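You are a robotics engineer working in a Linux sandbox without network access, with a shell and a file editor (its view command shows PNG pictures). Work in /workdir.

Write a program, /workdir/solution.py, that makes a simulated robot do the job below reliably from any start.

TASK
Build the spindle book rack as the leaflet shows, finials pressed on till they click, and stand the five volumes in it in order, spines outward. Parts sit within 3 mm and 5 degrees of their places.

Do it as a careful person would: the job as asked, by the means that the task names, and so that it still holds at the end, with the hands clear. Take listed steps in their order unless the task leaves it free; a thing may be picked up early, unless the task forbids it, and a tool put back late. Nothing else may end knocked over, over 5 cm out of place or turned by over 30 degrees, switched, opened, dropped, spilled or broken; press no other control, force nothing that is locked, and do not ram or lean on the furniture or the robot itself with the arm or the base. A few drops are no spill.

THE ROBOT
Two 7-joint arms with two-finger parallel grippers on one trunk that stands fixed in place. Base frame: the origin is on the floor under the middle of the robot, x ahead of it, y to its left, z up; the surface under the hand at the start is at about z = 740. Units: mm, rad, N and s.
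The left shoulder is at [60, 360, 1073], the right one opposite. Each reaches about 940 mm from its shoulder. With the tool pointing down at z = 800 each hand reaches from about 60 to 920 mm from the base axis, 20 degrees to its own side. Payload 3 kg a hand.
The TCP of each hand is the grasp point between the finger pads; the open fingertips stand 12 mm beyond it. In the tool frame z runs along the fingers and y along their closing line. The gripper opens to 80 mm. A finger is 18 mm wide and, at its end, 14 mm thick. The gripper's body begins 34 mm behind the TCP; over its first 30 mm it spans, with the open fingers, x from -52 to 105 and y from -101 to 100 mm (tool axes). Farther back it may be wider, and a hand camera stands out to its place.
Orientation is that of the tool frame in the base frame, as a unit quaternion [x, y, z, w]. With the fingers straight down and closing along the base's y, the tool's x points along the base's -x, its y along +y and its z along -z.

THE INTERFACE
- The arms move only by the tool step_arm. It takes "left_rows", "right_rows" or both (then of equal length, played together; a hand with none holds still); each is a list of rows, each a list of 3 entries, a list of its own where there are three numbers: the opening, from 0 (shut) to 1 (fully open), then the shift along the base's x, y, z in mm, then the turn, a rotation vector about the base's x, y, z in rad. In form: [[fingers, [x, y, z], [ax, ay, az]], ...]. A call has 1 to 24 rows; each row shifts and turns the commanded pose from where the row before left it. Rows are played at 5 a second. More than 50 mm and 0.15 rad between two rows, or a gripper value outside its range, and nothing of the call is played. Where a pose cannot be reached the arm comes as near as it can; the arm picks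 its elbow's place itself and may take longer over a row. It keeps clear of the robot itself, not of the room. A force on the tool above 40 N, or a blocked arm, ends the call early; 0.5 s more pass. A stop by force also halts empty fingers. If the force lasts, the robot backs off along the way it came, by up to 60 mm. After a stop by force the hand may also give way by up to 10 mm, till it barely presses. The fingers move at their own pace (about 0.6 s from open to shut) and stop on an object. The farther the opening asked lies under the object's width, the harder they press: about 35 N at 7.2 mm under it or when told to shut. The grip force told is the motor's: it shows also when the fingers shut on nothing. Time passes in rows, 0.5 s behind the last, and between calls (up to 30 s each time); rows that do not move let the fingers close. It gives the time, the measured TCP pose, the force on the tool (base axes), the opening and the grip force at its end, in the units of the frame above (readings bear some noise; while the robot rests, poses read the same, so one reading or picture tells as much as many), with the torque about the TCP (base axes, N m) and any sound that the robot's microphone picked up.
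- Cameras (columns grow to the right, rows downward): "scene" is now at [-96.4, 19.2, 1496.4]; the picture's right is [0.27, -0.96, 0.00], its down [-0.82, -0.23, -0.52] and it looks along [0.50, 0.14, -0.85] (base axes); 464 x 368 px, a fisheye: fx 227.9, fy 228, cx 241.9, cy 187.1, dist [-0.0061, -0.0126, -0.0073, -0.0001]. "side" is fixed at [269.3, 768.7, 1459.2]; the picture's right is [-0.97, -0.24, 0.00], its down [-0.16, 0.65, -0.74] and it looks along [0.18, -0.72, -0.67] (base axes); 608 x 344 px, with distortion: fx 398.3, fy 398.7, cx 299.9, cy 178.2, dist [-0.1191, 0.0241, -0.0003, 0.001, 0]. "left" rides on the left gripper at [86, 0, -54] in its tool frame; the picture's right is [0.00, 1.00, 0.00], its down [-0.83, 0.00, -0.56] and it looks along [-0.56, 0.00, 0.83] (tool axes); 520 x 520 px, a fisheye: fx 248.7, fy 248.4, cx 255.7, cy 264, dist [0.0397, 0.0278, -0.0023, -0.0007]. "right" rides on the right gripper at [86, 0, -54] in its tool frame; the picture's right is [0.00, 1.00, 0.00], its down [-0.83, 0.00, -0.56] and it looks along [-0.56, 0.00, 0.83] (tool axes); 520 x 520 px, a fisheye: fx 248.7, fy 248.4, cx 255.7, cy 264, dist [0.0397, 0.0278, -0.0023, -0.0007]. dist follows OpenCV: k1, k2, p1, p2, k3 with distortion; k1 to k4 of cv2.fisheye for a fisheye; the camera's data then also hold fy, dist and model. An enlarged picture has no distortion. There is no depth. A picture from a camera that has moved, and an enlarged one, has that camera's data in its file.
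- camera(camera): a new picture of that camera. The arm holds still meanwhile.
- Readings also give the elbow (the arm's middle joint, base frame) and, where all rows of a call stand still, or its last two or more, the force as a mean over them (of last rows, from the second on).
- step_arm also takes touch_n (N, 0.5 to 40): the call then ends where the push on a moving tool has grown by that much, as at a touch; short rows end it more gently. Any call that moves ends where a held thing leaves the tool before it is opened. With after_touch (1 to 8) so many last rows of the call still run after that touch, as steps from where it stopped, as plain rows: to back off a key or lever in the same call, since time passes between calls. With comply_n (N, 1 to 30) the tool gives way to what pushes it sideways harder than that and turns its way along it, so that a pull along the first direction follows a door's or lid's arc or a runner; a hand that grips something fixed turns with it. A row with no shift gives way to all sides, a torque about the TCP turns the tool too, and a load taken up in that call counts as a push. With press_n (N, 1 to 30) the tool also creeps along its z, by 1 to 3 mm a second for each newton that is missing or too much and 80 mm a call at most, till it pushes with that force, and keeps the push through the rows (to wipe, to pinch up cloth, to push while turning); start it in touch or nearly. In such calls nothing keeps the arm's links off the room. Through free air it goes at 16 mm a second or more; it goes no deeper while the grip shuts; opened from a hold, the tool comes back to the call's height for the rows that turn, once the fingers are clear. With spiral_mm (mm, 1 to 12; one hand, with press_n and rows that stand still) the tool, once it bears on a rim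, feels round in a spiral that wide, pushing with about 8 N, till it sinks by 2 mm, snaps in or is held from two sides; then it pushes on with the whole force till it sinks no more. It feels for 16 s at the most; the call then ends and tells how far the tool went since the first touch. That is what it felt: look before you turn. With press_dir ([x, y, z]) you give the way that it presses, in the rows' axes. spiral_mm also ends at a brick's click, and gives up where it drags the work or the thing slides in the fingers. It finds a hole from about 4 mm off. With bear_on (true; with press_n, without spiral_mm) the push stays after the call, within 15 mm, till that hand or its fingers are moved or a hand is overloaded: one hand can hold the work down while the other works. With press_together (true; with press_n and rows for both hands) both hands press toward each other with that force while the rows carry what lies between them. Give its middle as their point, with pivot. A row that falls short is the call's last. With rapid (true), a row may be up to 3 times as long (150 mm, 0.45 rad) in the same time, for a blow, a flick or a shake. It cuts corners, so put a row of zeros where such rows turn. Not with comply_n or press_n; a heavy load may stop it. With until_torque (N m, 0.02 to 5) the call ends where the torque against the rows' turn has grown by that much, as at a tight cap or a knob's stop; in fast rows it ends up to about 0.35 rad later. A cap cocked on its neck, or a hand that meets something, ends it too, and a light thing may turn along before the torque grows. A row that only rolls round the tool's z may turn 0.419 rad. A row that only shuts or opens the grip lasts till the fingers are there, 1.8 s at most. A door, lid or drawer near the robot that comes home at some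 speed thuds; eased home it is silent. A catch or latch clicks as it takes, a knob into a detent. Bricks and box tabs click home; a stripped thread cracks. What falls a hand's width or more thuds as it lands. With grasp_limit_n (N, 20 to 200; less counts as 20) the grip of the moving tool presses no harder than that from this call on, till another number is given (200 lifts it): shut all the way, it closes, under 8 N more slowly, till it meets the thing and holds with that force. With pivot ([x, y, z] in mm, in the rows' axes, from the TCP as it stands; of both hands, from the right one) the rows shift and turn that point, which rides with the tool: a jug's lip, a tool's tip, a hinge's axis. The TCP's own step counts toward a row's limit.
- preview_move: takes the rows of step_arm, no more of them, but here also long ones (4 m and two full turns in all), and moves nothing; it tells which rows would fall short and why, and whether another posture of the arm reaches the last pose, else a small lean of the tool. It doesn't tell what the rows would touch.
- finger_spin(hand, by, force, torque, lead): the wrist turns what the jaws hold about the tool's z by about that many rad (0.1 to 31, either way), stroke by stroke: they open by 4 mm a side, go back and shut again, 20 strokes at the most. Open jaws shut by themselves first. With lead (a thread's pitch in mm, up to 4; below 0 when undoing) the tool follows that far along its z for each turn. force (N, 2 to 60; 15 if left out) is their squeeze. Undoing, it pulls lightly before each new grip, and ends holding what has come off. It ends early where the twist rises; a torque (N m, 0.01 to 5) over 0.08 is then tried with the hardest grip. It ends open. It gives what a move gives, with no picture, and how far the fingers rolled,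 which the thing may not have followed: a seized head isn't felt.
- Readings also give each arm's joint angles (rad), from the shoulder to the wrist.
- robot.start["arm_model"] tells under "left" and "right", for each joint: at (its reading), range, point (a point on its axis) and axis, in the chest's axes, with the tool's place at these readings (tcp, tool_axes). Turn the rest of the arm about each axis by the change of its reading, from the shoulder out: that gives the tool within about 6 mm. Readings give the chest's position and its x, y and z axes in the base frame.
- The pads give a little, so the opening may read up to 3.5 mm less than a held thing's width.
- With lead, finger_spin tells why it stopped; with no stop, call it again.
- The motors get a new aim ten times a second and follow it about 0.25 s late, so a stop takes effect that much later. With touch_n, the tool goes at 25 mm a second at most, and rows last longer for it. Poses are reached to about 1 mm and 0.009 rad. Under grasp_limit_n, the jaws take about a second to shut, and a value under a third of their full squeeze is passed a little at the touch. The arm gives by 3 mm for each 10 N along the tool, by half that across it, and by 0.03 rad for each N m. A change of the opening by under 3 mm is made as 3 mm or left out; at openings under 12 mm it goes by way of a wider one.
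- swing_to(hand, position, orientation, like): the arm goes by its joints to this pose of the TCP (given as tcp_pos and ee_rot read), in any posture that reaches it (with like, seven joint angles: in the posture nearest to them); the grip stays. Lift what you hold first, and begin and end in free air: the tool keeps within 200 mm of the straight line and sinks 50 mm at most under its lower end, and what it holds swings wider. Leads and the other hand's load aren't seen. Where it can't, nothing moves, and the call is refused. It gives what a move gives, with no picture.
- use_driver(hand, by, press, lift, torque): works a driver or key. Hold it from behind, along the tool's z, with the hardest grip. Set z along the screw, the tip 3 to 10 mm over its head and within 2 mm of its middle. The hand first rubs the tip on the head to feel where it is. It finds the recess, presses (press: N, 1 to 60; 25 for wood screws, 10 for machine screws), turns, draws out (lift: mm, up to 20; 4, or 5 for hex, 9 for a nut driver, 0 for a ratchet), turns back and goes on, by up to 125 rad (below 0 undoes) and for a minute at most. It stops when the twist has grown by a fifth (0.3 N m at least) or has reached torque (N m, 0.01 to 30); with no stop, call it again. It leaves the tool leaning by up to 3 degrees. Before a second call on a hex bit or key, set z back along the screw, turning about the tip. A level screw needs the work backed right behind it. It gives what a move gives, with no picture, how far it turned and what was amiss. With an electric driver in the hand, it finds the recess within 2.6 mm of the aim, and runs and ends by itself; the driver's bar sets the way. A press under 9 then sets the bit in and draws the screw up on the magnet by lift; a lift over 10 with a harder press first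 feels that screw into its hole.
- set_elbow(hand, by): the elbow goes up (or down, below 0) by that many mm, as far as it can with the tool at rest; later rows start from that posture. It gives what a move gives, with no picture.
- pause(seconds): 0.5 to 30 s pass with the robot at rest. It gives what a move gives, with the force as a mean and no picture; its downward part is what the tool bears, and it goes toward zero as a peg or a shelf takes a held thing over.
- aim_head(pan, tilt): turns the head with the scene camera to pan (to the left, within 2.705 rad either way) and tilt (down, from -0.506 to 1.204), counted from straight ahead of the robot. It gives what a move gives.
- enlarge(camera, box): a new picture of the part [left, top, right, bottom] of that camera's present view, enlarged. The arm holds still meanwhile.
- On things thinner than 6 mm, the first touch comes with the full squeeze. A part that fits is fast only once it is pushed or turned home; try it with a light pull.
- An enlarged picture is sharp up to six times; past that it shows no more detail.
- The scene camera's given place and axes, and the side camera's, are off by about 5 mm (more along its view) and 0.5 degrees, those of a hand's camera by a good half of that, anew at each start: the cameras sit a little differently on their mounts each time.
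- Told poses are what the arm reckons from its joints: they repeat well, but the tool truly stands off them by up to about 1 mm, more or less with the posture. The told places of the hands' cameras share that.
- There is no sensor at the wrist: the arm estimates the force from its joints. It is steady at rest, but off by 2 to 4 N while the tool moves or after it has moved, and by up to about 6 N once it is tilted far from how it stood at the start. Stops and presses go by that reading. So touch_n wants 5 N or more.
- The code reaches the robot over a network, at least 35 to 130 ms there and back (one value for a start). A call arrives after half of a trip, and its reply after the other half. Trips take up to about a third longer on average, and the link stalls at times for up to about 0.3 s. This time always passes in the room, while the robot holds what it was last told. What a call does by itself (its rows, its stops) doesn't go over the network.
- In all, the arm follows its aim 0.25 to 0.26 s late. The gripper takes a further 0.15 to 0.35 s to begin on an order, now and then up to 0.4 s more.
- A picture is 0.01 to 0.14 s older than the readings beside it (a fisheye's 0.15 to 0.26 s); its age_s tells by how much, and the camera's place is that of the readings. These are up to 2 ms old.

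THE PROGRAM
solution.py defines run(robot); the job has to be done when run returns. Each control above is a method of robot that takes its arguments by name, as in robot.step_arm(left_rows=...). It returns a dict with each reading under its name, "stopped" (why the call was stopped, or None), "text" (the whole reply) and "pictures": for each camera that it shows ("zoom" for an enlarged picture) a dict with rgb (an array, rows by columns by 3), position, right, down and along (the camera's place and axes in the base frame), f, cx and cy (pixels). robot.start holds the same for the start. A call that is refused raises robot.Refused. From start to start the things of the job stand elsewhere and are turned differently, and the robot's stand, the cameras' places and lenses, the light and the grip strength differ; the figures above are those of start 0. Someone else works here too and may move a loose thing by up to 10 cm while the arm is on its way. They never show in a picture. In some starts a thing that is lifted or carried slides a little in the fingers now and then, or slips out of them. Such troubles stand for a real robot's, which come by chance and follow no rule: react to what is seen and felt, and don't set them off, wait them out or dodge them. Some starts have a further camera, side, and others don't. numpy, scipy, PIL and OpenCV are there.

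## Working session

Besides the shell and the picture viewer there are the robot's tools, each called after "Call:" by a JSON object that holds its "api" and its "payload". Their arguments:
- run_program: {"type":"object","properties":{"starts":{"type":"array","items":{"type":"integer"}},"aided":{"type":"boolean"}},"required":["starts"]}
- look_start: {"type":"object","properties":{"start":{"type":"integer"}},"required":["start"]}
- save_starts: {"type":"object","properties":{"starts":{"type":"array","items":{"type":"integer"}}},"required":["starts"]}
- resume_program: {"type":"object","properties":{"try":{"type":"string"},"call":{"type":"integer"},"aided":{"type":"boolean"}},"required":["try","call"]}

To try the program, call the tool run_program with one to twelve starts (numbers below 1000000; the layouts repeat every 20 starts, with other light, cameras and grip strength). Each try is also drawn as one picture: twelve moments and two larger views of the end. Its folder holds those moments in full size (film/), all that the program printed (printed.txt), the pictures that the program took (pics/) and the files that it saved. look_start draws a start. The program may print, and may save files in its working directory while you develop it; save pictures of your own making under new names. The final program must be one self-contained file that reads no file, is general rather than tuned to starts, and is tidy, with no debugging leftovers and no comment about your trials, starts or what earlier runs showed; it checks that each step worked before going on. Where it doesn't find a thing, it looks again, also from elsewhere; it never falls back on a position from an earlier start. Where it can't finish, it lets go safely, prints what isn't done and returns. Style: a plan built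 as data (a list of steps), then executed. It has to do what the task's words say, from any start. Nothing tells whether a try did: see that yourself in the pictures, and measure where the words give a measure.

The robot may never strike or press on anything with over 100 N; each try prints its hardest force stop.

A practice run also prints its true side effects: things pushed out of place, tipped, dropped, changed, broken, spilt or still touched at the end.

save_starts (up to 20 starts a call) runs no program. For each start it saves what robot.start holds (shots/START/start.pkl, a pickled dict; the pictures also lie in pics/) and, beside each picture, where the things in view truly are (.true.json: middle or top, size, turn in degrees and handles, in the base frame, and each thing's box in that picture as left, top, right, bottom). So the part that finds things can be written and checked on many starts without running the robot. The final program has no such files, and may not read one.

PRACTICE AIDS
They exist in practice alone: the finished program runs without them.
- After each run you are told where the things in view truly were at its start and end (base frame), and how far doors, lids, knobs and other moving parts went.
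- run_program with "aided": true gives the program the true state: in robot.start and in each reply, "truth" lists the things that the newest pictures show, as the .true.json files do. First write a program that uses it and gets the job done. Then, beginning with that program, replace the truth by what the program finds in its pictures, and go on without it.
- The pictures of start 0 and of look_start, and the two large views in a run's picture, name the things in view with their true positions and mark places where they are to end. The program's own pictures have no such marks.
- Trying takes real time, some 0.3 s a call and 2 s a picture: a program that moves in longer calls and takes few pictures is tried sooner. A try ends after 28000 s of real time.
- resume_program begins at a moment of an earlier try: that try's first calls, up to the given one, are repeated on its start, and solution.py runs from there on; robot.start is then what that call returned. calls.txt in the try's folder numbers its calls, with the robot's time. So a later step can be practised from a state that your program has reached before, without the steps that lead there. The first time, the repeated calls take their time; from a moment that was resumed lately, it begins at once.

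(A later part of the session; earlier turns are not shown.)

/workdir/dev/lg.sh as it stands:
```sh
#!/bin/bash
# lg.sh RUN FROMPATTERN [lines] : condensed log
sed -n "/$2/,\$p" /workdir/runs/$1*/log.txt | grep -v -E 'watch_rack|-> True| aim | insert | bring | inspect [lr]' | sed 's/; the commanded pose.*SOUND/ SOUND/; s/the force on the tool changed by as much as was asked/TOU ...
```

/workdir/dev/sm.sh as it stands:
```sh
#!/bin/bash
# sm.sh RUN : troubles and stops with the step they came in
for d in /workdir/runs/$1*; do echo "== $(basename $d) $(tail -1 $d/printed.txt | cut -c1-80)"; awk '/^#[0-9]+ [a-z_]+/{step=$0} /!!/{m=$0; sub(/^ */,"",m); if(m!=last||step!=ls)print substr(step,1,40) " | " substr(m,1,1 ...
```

```bash
cd /workdir && ls && wc -l dev/src/*.py && dev/lg.sh 022 make_room && dev/sm.sh 022
```

```text
__pycache__
dev
pics
runs
shots
solution.py
start0
tmp
  158 dev/src/10_geometry.py
  139 dev/src/20_shapes.py
  158 dev/src/25_parts.py
   56 dev/src/30_view.py
  107 dev/src/32_fit.py
   57 dev/src/34_scan.py
  101 dev/src/40_arm.py
   88 dev/src/45_hand.py
   68 dev/src/50_world.py
  145 dev/src/52_survey.py
  203 dev/src/55_plan.py
  337 dev/src/60_job.py
 1617 total
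#58 make_room
 #58 roomy_pose
  -> (499.6,8.2,740.0|-85.9)  
  re_rack @63 s0.86 d[0.7, 0.2, -0.7] r[0.0, 0.0, -0.0] T[1.3, 0.3, 0.7] y-0 t0
   slid [18.  -2.5 13.5] [586.5  13.2 783.2] [578.9  14.3 775.7]
  re_rack @70 s0.88 d[-0.5, -0.7, -0.4] r[0.0, 0.0, -0.2] T[1.1, 1.0, 0.4] y0 t0
#70 install divider 1
 #70 grasp divider(457.5,-205.1,746.0|90.4) Way[left c3.5 [457.0, -205.0, 811.0] yaw0 lean[0.0, 0.0] rel0.0]
  resting @76 s0.85 d[1.7, 0.7, 0.1] r[0.0, 0.0, 0.3]
  -> None gap11.4 
  load @82 s0.69 d[-0.2, 1.6, 0.4] r[1.1, -0.0, 0.2] T[0.3, -0.0, -0.5] y0 t0
   re_rack @83 s0.88 d[-0.0, -0.5, 0.1] r[0.0, 0.0, 0.1] T[1.7, 1.0, 0.3] y0 t0
  -> Way[left c1.6 [495.0, 66.0, 823.0] yaw4 lean[0.0, -0.0] rel1]  
  load @86 s0.68 d[0.1, 0.7, -0.2] r[0.4, -0.2, 0.2] T[0.4, -0.3, -1.1] y-1 t1
  re_rack @86 s0.89 d[-0.6, 0.3, 0.1] r[0.0, 0.0, -0.1] T[1.5, 0.4, 0.2] y0 t0
  load @88 s0.71 d[0.2, -0.3, 0.3] r[-0.5, -0.1, 0.0] T[1.2, -0.0, -0.9] y-1 t1
  re_rack @88 s0.89 d[-0.4, 0.3, 0.1] r[0.0, 0.0, -0.1] T[1.3, -0.0, 0.1] y0 t0
  -> 1.80 F[-2.0, 1.4, 2.3] gap11.4 
  re_rack @93 s0.78 d[0.2, -0.4, 0.5] r[0.0, 0.0, -0.1] T[1.8, 0.2, -0.3] y0 t0
  inspect @93 s0.65 d[0.1, 0.6, -0.1] r[-0.5, -0.3, 0.4] T[0.6, 1.1, -0.3] y0 t0
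  -> (0.1,0.6,-0.1|0.4)  
#93 install divider 2
 #93 grasp divider(457.8,-253.1,746.0|90.4) Way[left c5.0 [458.0, -253.0, 811.0] yaw0 lean[0.0, 0.0] rel0.0]
  resting @97 s0.86 d[0.0, 0.6, 0.3] r[0.0, 0.0, -0.1]
  -> None gap11.4 
  load @103 s0.66 d[-0.1, -0.2, 0.3] r[0.3, 0.0, 0.1] T[1.2, -0.3, -0.3] y-1 t0
   re_rack @104 s0.82 d[0.7, -0.4, -0.1] r[0.0, 0.0, 0.2] T[2.1, 0.9, -0.2] y0 t0
  -> Way[left c3.0 [498.0, 28.0, 828.0] yaw4 lean[-0.0, -0.0] rel5]  
  load @107 s0.66 d[-0.2, 0.5, 0.2] r[0.3, -0.1, 0.2] T[0.9, 0.3, -0.4] y-0 t1
  re_rack @107 s0.78 d[-0.2, 0.4, 0.1] r[0.0, 0.0, -0.1] T[1.8, 0.7, -0.3] y0 t0
  load @109 s0.73 d[0.4, -0.5, -0.5] r[-0.8, 0.0, -0.1] T[0.8, 0.1, -0.7] y-0 t1
  re_rack @109 s0.82 d[-0.3, 0.3, -0.2] r[0.0, 0.0, 0.0] T[1.5, 0.3, -0.2] y0 t0
  -> 5.08 F[-1.1, -0.3, 0.7] gap11.4 
  re_rack @114 s0.78 d[0.1, -0.2, 0.2] r[0.0, 0.0, 0.0] T[1.7, 0.4, -0.3] y0 t0
  inspect @114 s0.66 d[-0.6, 0.1, -0.0] r[-0.2, 0.6, -0.3] T[1.0, 0.3, -0.3] y0 t0
  -> (-0.6,0.1,-0.0|-0.3)  
#114 install divider 3
 #114 grasp divider(458.2,-301.1,746.0|90.4) Way[left c5.6 [458.0, -301.0, 811.0] yaw0 lean[0.0, 0.0] rel0.0]
  resting @118 s0.89 d[-1.2, 0.5, 0.0] r[0.0, 0.0, 0.1]
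  -> None gap11.4 
  load @124 s0.61 d[-0.3, -1.6, 0.3] r[-0.5, -0.0, 0.4] T[1.4, 0.9, -0.1] y-0 t0
   re_rack @125 s0.76 d[0.3, -0.3, -0.1] r[0.0, 0.0, 0.1] T[2.0, 0.7, -0.3] y0 t0
  -> Way[left c3.0 [500.0, -11.0, 828.0] yaw5 lean[0.0, 0.0] rel5]  
  load @128 s0.70 d[0.1, 0.4, 0.4] r[0.4, -0.2, 0.2] T[1.0, 0.3, -0.9] y-0 t1
  re_rack @128 s0.76 d[0.3, 0.6, -0.5] r[0.0, 0.0, -0.0] T[1.4, 0.9, 0.2] y0 t0
  load @130 s0.71 d[0.3, 0.2, -0.4] r[0.1, -0.1, 0.1] T[1.1, 0.6, -0.8] y0 t1
  re_rack @130 s0.77 d[-0.4, 0.3, 0.2] r[0.0, 0.0, -0.1] T[1.1, 0.5, 0.0] y0 t0
  -> 4.71 F[-0.1, -0.9, 0.6] gap11.4 
  re_rack @135 s0.71 d[-0.1, -0.4, 0.4] r[0.0, 0.0, 0.1] T[1.6, 0.4, -0.4] y0 t0
  inspect @135 s0.67 d[-0.7, -0.3, 0.5] r[-0.0, 0.6, -0.4] T[1.2, 0.5, -0.4] y0 t0
  -> (-0.7,-0.3,0.5|-0.4)  
#135 install divider 4
 #135 grasp divider(458.5,-349.1,746.0|90.4) Way[right c5.8 [459.0, -349.0, 811.0] yaw0 lean[0.0, 0.0] rel0.0]
  resting @140 s0.79 d[0.2, 0.6, 0.2] r[0.0, 0.0, 0.0]
  -> None gap11.4 
  load @146 s0.58 d[0.0, 0.1, 0.1] r[0.6, 0.0, 0.2] T[0.7, -0.6, -0.0] y-0 t0
   re_rack @147 s0.72 d[0.8, 0.3, -0.2] r[0.0, 0.0, -0.0] T[1.2, 1.2, -0.2] y0 t0
  -> Way[right c2.8 [503.0, -51.0, 829.0] yaw4 lean[-0.0, -0.0] rel5]  
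  load @150 s0.67 d[-0.2, 0.5, 0.1] r[0.1, -0.1, 0.2] T[1.1, -0.2, -0.1] y0 t1
  re_rack @150 s0.77 d[-0.2, 0.1, 0.4] r[0.0, 0.0, -0.0] T[1.2, 1.0, -0.5] y0 t0
== 022_start44 195 s
#265 install left rail | !! the rack is not where it was
#291 install right rail | !! the left arm did not get there (None)
#296 install right rail | !! the left arm did not get there (None)
#299 install right rail | !! the left arm did not get there (None)
#302 install right rail | !! the left arm did not get there (None)
#305 install right rail | !! the left arm did not get there (None)
#308 install right rail | !! the left arm did not get there (None)
```

```bash
cd /workdir && cat dev/src/10_geometry.py dev/src/20_shapes.py dev/src/25_parts.py
```

```text
import copy
import itertools
from dataclasses import dataclass

import cv2
import numpy as np
from scipy import fft
from scipy.spatial.transform import Rotation

# ---------------------------------------------------------------- geometry
# Poses are 4 x 4 matrices in the base frame, lengths are mm, named angles are degrees.

X, Y, Z = np.eye(3)


def frame(position=(0, 0, 0), rotation=np.eye(3)):
    pose = np.eye(4)
    pose[:3, :3], pose[:3, 3] = rotation, position
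    return pose


def shift(x=0.0, y=0.0, z=0.0):
    return frame((x, y, z))


def spin(rotvec):
    return Rotation.from_rotvec(rotvec).as_matrix()


def rotvec(rotation):
    return Rotation.from_matrix(rotation).as_rotvec()


def turn(axis, degrees):
    return frame(rotation=spin(axis * np.radians(degrees)))


def flat(x, y, z, yaw=0.0):
    return shift(x, y, z) @ turn(Z, yaw)


def nudge(six):
    """The small motion with these three shifts (mm) and three turns (rad)."""
    return frame(six[:3], spin(six[3:]))


def inverse(pose):
    return frame(-pose[:3, :3].T @ pose[:3, 3], pose[:3, :3].T)


def apply(pose, points):
    return np.asarray(points, float) @ pose[:3, :3].T + pose[:3, 3]


def where(pose):
    return pose[:3, 3].copy()


def heading(pose):
    return np.degrees(np.arctan2(pose[1, 0], pose[0, 0]))


def wrap(degrees, period=360.0):
    return (degrees + period / 2) % period - period / 2


def length(vectors):
    return np.linalg.norm(vectors, axis=-1)


def unit(vectors):
    return vectors / np.maximum(length(vectors), 1e-9)[..., None]


def distance(a, b):
    return float(length(where(a) - where(b)))


def angle(a, b):
    return float(np.degrees(length(rotvec(a[:3, :3].T @ b[:3, :3]))))


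DOWN = turn(Y, 180)


def pointing(position, yaw=0.0, tilt=0.0):
    """A tool pose with the fingers down; a tilt over 0 raises the camera, one under 0 lowers it."""
    return shift(*position) @ turn(Z, yaw) @ turn(Y, tilt) @ DOWN


class Boxes:
    """A set of solid boxes."""

    def __init__(self, poses=(), halves=()):
        self.poses = np.reshape(poses, (-1, 4, 4))
        self.halves = np.reshape(halves, (-1, 3))

    @classmethod
    def spanning(cls, *spans):
        """Each span is (x0, x1, y0, y1, z0, z1)."""
        spans = np.reshape(np.array(spans, float), (-1, 3, 2))
        return cls([frame(s.mean(1)) for s in spans], np.abs(np.diff(spans))[..., 0] / 2)

    def at(self, pose):
        return Boxes(pose @ self.poses, self.halves)

    def grown(self, by):
        return Boxes(self.poses, self.halves + by)

    def __add__(self, other):
        return Boxes(np.concatenate([self.poses, other.poses]), np.concatenate([self.halves, other.halves]))

    def __getitem__(self, some):
        return Boxes(self.poses[some], self.halves[some])

    def corners(self):
        signs = np.array(list(itertools.product((-1, 1), repeat=3)))
        return ((signs * self.halves[:, None]) @ self.poses[:, :3, :3].swapaxes(1, 2)
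                + self.poses[:, None, :3, 3]).reshape(-1, 3)

    def lowest(self, poses):
        """For each pose of this set, the height of its lowest corner."""
        return (poses[..., 2, :3] @ self.corners().T).min(-1) + poses[..., 2, 3]

    def local(self, points):
        return np.einsum("...bi,bij->...bj", points[..., None, :] - self.poses[:, :3, 3], self.poses[:, :3, :3])

    def distances(self, points):
        """From each point to each box."""
        return length(np.maximum(np.abs(self.local(points)) - self.halves, 0))

    def hide(self, points, eye):
        """Which of the points lie behind a box, seen from eye."""
        start = self.local(eye)
        ray = self.local(points) - start
        ray[np.abs(ray) < 1e-9] = 1e-9
        a, b = (-self.halves - start) / ray, (self.halves - start) / ray
        enter, leave = np.minimum(a, b).max(-1), np.maximum(a, b).min(-1)
        return ((enter < leave) & (enter < 1) & (leave > 0)).any(-1)

    def gaps(self, poses, others, cap=40.0):
        """For each pose of this set, its least gap to the others (under 0: they overlap)."""
        poses = np.reshape(poses, (-1, 4, 4))
        least = np.full(len(poses), cap)
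        mine = poses[:, None] @ self.poses
        rough = others.distances(mine[..., :3, 3]) - length(self.halves)[:, None]
        k, i, j = np.nonzero(rough < cap)
        a, b = mine[k, i, :3, :3].swapaxes(1, 2), others.poses[j, :3, :3].swapaxes(1, 2)
        crossed = np.cross(a[:, :, None], b[:, None]).reshape(-1, 9, 3)
        axes = np.concatenate([a, b, unit(crossed) * (length(crossed) > 1e-3)[..., None]], 1)
        apart = np.abs(np.einsum("nai,ni->na", axes, mine[k, i, :3, 3] - others.poses[j, :3, 3]))
        for box_axes, halves in ((a, self.halves[i]), (b, others.halves[j])):
            apart -= np.einsum("nab,nb->na", np.abs(axes @ box_axes.swapaxes(1, 2)), halves)
        apart[length(axes) < 0.5] = -np.inf
        np.minimum.at(least, k, apart.max(1, initial=-np.inf))
        return least


# ---------------------------------------------------------------- shapes
# An edge is six vectors: a point, the way along it, the way out, the normals of the two faces that meet there,
# and how the colour inside is expected to differ from that outside (brightness, redness, yellowness).

DARK, BRIGHT, EITHER = (-1, 0, 0), (1, 0, 0), (0, 0, 0)
MAHOGANY, BEECH, BRASS, SLATE = (0.1, 2, 0), (0.3, 1.5, 2), (0, 0.2, 0.6), (-0.5, -1, -1.5)


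def edge(point, along, out, first, second, contrast):
    return np.array([point, along, out, first, second, contrast], float)


def moved(edges, pose):
    edges = np.array(edges, float).reshape(-1, 6, 3)
    edges[:, :5] = edges[:, :5] @ pose[:3, :3].T
    edges[:, 0] += where(pose)
    return edges


def oblong(half_x, half_y, x=0.0, y=0.0):
    return np.array([(1, 1), (-1, 1), (-1, -1), (1, -1)]) * (half_x, half_y) + (x, y)


def circle(radius, x=0.0, y=0.0, sides=16):
    angles = np.arange(sides) * 2 * np.pi / sides
    return np.c_[np.cos(angles), np.sin(angles)] * radius / np.cos(np.pi / sides) + (x, y)


def stations(start, end, step):
    count = max(1, round(float(length(end - start)) / step))
    return start + np.outer(np.arange(count) + 0.5, end - start) / count


def sides(corners, z, step):
    """Points round a level, counter-clockwise outline, each with the way along and the way out."""
    corners = np.c_[corners, np.full(len(corners), z)]
    for start, end in zip(corners, np.roll(corners, -1, 0)):
        along = unit(end - start)
        for point in stations(start, end, step):
            yield point, along, np.cross(along, Z)


def patch(corners, z, contrast, step=7.0):
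    """The edges of a patch on a face that looks up."""
    return [edge(point, along, out, Z, Z, contrast) for point, along, out in sides(corners, z, step)]


def prism(corners, low, high, contrast, step=7.0, fewest=3):
    edges = [edge(point, along, out + cap, cap, out, contrast)
             for z, cap in ((low, -Z), (high, Z)) for point, along, out in sides(corners, z, step)]
    outs = [out for _, _, out in sides(corners, 0, np.inf)]
    for corner, before, after in zip(corners, np.roll(outs, 1, 0), outs):
        edges += [edge(point, Z, before + after, before, after, contrast)
                  for point in stations(np.r_[corner, low], np.r_[corner, high], min(step, (high - low) / fewest))]
    return edges


def rims(profile, contrast):
    """The sharp rings of a turned body; its profile is a list of (height, radius) from the foot up."""
    profile = np.array([(profile[0][0], 0), *profile, (profile[-1][0], 0)], float)
    slopes = unit(np.diff(profile, axis=0))
    edges = []
    for (z, radius), below, above in zip(profile[1:-1], slopes, slopes[1:]):
        if below @ above < 0.8 and below[0] * above[1] < below[1] * above[0] and radius > 2:
            for point, along, out in sides(circle(radius), z, np.inf):
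                first, second = below[0] * out - below[1] * Z, above[0] * out - above[1] * Z
                edges.append(edge(point, along, first + second, first, second, contrast))
    return edges


def contour(profile, contrast, eye, step=2.5):
    """The outline of a turned body as it is seen from eye."""
    heights, radii = np.transpose(profile)
    z = np.arange(heights[0] + 0.3, heights[-1] - 0.1, 0.1)
    radius = np.interp(z, heights, radii)
    slope = np.gradient(radius, z)
    cosine = (radius + slope * (eye[2] - z)) / max(np.hypot(*eye[:2]), 1e-6)
    z, radius, slope, cosine = (values[np.abs(cosine) < 0.995, None] for values in (z, radius, slope, cosine))
    toward = unit(eye * (1, 1, 0))
    edges = []
    for side in (-1, 1):
        radial = cosine * toward + side * np.sqrt(1 - cosine ** 2) * np.cross(Z, toward)
        points, outs = radius * radial + z * Z, radial - slope * Z
        walked = np.cumsum(length(np.cross(np.diff(points, axis=0, prepend=points[:1]), unit(eye))))
        some = np.unique(walked // step, return_index=True)[1]
        points, outs = points[some], outs[some]
        edges.append(np.stack([points, unit(np.cross(outs, eye - points)), outs, eye - points, points - eye,
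                               np.tile(contrast, (len(some), 1))], 1))
    return np.concatenate(edges)


class Shape:
    """What a thing looks like and the room it takes, in its own frame."""

    def __init__(self, boxes, edges=(), turned=(), cores=None):
        self.boxes = boxes
        self.cores = boxes.grown(-2.5) if cores is None else cores
        self.edges = moved(edges, np.eye(4))
        self.turned = list(turned)

    @classmethod
    def lathed(cls, boxes, *pieces):
        """Each piece is a profile and its contrast."""
        heights, radii = np.concatenate([profile for profile, _ in pieces]).T
        levels = np.linspace(heights[0], heights[-1], 6)
        spans = [(-r, r, -r, r, z0, z1) for z0, z1 in zip(levels, levels[1:])
                 for r in [0.65 * np.interp(np.linspace(z0, z1), heights, radii).min()]]
        return cls(boxes, [e for piece in pieces for e in rims(*piece)], [(np.eye(4), *piece) for piece in pieces],
                   Boxes.spanning(*spans).grown(-0.2))

    def at(self, pose):
        return Shape(self.boxes.at(pose), moved(self.edges, pose),
                     [(pose @ axis, *piece) for axis, *piece in self.turned], self.cores.at(pose))

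    def __add__(self, other):
        return Shape(self.boxes + other.boxes, np.concatenate([self.edges, other.edges]),
                     self.turned + other.turned, self.cores + other.cores)

    @staticmethod
    def joined(shapes):
        """Several shapes as one, without the edges where they touch."""
        whole = Shape(Boxes())
        for shape in shapes:
            others = sum((other.boxes for other in shapes if other is not shape), Boxes())
            free = others.distances(shape.edges[:, 0]).min(1, initial=9) > 1.2
            whole += Shape(shape.boxes, shape.edges[free], shape.turned, shape.cores)
        return whole

    def outline(self, eye):
        """The edges that show from eye. Creases, where the thing lies on both sides, have no known contrast."""
        edges = np.concatenate([self.edges] + [moved(contour(*piece, apply(inverse(axis), eye)), axis)
                                               for axis, *piece in self.turned])
        facing = np.einsum("nfi,ni->nf", unit(edges[:, 3:5]), unit(eye - edges[:, 0])) > 0.03
        crease = facing.all(1) & (edges[:, 3] != edges[:, 4]).any(1)
        edges[crease, 5] = EITHER
        edges = edges[facing.any(1) & ~(crease & ((edges[:, 3] * edges[:, 4]).sum(1) > 0.8))]
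        return edges[~self.cores.hide(edges[:, 0], eye)]


# ---------------------------------------------------------------- the parts
# A part's frame has its origin in the middle of its foot, z up, and x across the way it is gripped (along it for a
# rail). The base's x runs to the right and its y to the back, seen from its label.

TABLE = 740.0
POSTS = [(-101.5, 56), (101.5, 56), (-101.5, -56), (101.5, -56)]
SLOTS = [(u, -8) for u in (-58.8, -19.6, 19.6, 58.8)]
COVERS = {"red": (0, 1, -0.1), "blue": (0, -0.6, -0.8), "yellow": (0, 0.3, 0.95), "green": (0, -0.9, 0.4),
          "purple": (0, 0.35, -0.95)}

BASE = Shape(
    Boxes.spanning((-124, 124, -78, 78, 0, 15), (-118.5, 118.5, -72.5, 72.5, 15, 34)),
    prism(oblong(118.5, 72.6), 15.5, 34, MAHOGANY, 9)
    + [e for post in POSTS for e in patch(circle(6.1, *post), 33.2, DARK)]
    + [e for slot in SLOTS for e in patch(oblong(6.45, 45.4, *slot), 33.2, DARK)])

SPINDLE = Shape.lathed(
    Boxes.spanning((-6, 6, -6, 6, 0, 14), (-9, 9, -9, 9, 14, 72), (-4, 4, -4, 4, 72, 96)),
    ([(0, 4.9), (1.2, 5.9), (14, 5.9)], (0.5, 0, 1)),
    ([(14, 8.7), (20, 8.9), (24.5, 6.8), (36, 8.4), (56, 6.9), (62, 8.8), (71.8, 8.8)], MAHOGANY),
    ([(71.8, 3.9), (94, 3.9), (96, 2.8)], (0.3, 0.7, 1.5)))

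FINIAL = Shape.lathed(
    Boxes.spanning((-9, 9, -9, 9, 0, 13), (-10, 10, -10, 10, 13, 29)),
    ([(0, 9), (11, 9), (13.2, 6.8)] + [(20 + 9 * np.sin(a), 10 * np.cos(a)) for a in np.linspace(-0.8, 1.5, 40)], BRASS))
ON_ITS_SIDE = shift(-14.5, 0, 9) @ turn(Y, 87.2)


def divider_shape():
    angles = np.radians(np.linspace(0, 90, 5))
    corner = np.c_[np.cos(angles), np.sin(angles)] * 18 + (26.8, 57.8)
    outline = np.r_[[(-44.8, 0.2), (44.8, 0.2)], corner, corner[::-1] * (-1, 1)]
    shape = Shape(Boxes.spanning((-45, 45, 0, 76, -6, 6)), prism(outline, -5.9, 5.9, (0.3, 2, 0), 9, 8),
                  cores=Boxes.spanning((-43, 43, 2, 62, -4.5, 4.5), (-32, 32, 2, 74, -4.5, 4.5)))
    return shape.at(frame(rotation=np.array([Y, Z, X]).T))


def rail_shape(hole, lap):
    """A rail with a hole that far to either side, in a lap from the height lap[0] to lap[1]."""
    body = hole - 9
    edges = [e for e in prism(oblong(body, 9.1), 0, 14, BEECH) if abs(e[0, 0]) < body or not lap[0] <= e[0, 2] <= lap[1]]
    for x in (-hole, hole):
        edges += [e for e in prism(oblong(9.1, 9.1, x), *lap, BEECH, 6) if abs(e[0, 0]) > body]
        edges += patch(circle(4.3, x, 0, 12), lap[1] - 0.3, DARK)
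    boxes = Boxes.spanning((-body, body, -9, 9, 0, 14), (-hole - 9, hole + 9, -9, 9, *lap))
    return Shape(boxes, edges, cores=boxes.grown(-1.5))


def book_shape(cover):
    boards = prism(oblong(11.8, 50), 0, 142, np.multiply(cover, 1.5) + (-0.3, 0, 0), 12)
    edges = [e for e in boards if e[0, 1] < 49.9 or abs(e[0, 0]) > 11] + patch(oblong(9.95, 47.7, 0, 0.6), 139, BRIGHT, 5)
    return Shape(Boxes.spanning((-12, 12, -50, 50, 0, 142)), edges, cores=Boxes.spanning((-10, 10, -48, 48, 2, 136)))


def holder_shape(half_x, half_y, height):
    return Shape(Boxes.spanning((-half_x, half_x, -half_y, half_y, 0, height)),
                 prism(oblong(half_x, half_y), 0, height, SLATE, 12))


def pad_shape(side):
    """The dark pad of a finger, in the tool's frame with the jaws shut."""
    edges = [edge((9, side * y, 10.2), Y, Z, X, Z, DARK) for y in np.linspace(1.5, 8.5, 5)]
    edges += [edge((9, side * 9.5, z), Z, side * Y, X, X, DARK) for z in np.linspace(-3, 9, 7)]
    edges += [edge((-9, side * y, -4.65), Y, -Z, -Z, -X, DARK) for y in np.linspace(1, 6, 4)]
    return Shape(Boxes(), edges)


DIVIDER, BOOK = divider_shape(), book_shape((0, 0, 0))
LONG_RAIL, SHORT_RAIL = rail_shape(101.5, (0, 7)), rail_shape(56, (7, 14))
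PADS = {side: pad_shape(side) for side in (-1, 1)}

# The leaflet's frame lies in the middle of its foot, with x to the back. It leans, it is known by its drawing of the
# rack from above, and it stands before a wall.
LEAFLET = Shape(
    Boxes.spanning((-213, 213, 0, 312, -100, 0)),
    patch(oblong(54.6, 33.7, 100.3, 51.5), 0, DARK)
    + [e for k in range(-2, 3) for e in patch(oblong(4.3, 20.3, 100.3 + 17.3 * k, 48.3), 0, BRIGHT, 10)],
).at(turn(Y, 11) @ frame(rotation=np.array([-Y, Z, -X]).T))
WALL = Shape(Boxes.spanning((0, 600, -1500, 1500, 0, 1500)),
             [edge((0, y, 0), Y, -X, Z, Z, (0, -1, -2)) for y in np.linspace(-370, -250, 25)])


@dataclass(eq=False)
class Grip:
    """A way to hold a part: the tool's pose in the part's frame, and how much worse than the best way it is."""
    pose: np.ndarray
    cost: float = 0.0


@dataclass(eq=False)
class Kind:
    """What is known of one kind of part. Heights count from its seat in the rack."""
    shape: Shape
    width: float  # between the jaws
    period: float  # the turn about z after which it looks the same
    grips: list
    mouth: float  # the height at which it begins to enter
    releases: tuple  # heights at which it may be let go
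    rest: np.ndarray = None  # its pose on the table, if it can be set down there

    def turns(self):
        return np.array([turn(Z, yaw) for yaw in np.arange(0, 360, self.period)])


def top_grips(height, yaws, tilts, offsets=(0,), cost=0.0):
    """Grips from above; a tilted hand holds higher, as one corner of its fingers reaches lower."""
    return [Grip(pointing((offset, 0, height + abs(tilt) / 15), yaw, tilt), cost + abs(tilt) / 10 + abs(offset) / 25)
            for yaw in yaws for tilt in tilts for offset in offsets]


def finial_grips():
    """Grips on the ball of a lying finial. The slanting ones can stand it up, the others only move it."""
    ways = [(0, 48, 16.5, 0), (180, -31, 16.5, 0.5), (0, 40, 16.7, 1), (180, -25, 16.5, 1.5)]
    ways += [(yaw + skew, tilt, 14.5 + abs(tilt) / 12, 2 + abs(skew) / 10 + abs(tilt) / 15)
             for yaw in (0, 180) for skew in (0, -20, 20, -40, 40) for tilt in (0, -22, 22)]
    return [Grip(inverse(ON_ITS_SIDE) @ pointing((5.5, 0, height), yaw, tilt), cost) for yaw, tilt, height, cost in ways]


TILTS = (0, -15, -30, 15)
KINDS = {
    "divider": Kind(DIVIDER, 12, 180, top_grips(65, [90], TILTS) + top_grips(70, [90], TILTS, cost=1), 16, (1, 5), np.eye(4)),
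    "spindle": Kind(SPINDLE, 8, 15, top_grips(87, [0], TILTS) + top_grips(94, [0], TILTS, cost=1), 14, (1, 4, 7)),
    "long rail": Kind(LONG_RAIL, 18, 180, top_grips(14.5, [0], (0, -15, 15), (0, -30, 30)), 24, (1, 6, 12), np.eye(4)),
    "short rail": Kind(SHORT_RAIL, 18, 180, top_grips(14.5, [0], (0, -15, 15), (0, -20, 20)), 17, (1, 6, 11), np.eye(4)),
    "finial": Kind(FINIAL, 20, 15, finial_grips(), 10, (0,), ON_ITS_SIDE),
    **{colour + " volume": Kind(book_shape(cover), 24, 360, top_grips(140, [90, -90], TILTS), 60, (1, 17, 22), np.eye(4))
       for colour, cover in COVERS.items()},
}

# Each holder with what it holds, and where.
HOLDERS = {
    "divider": (holder_shape(94.7, 55.7, 13.5), DIVIDER, [shift(x, 0, 6) for x in (-72, -24, 24, 72)]),
    "spindle": (holder_shape(95, 21.7, 17.5), SPINDLE, [shift(x, 0, 8) for x in (-75, -25, 25, 75)]),
    "volume": (holder_shape(87.8, 126.9, 15), BOOK,
               [shift(x, y, 6) for x, y in ((-66, 68), (0, 68), (66, 68), (-33, -68), (33, -68))]),
}


@dataclass(eq=False)
class Seat:
    """A place in the rack, in the base's frame, and the kind of part that belongs there."""
    name: str
    part: str
    pose: np.ndarray


CORNERS = ["back left", "back right", "front left", "front right"]
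DIVIDER_SEATS = [Seat(f"divider {k + 1}", "divider", shift(*slot, 18)) for k, slot in enumerate(SLOTS)]
SPINDLE_SEATS = [Seat(f"{corner} spindle", "spindle", shift(*post, 20)) for corner, post in zip(CORNERS, POSTS)]
RAIL_SEATS = [Seat("back rail", "long rail", shift(0, 56, 92)),
              Seat("left rail", "short rail", flat(-101.5, 0, 92, 90)),
              Seat("right rail", "short rail", flat(101.5, 0, 92, 90))]
FINIAL_SEATS = [Seat(f"{corner} finial", "finial", shift(*post, 106)) for corner, post in zip(CORNERS, POSTS)]
VOLUME_SEATS = [Seat(f"volume {k + 1}", colour + " volume", shift(39.2 * (k - 2), -8, 34))
                for k, colour in enumerate(COVERS)]
SEATS = DIVIDER_SEATS + SPINDLE_SEATS + RAIL_SEATS + FINIAL_SEATS + VOLUME_SEATS
```

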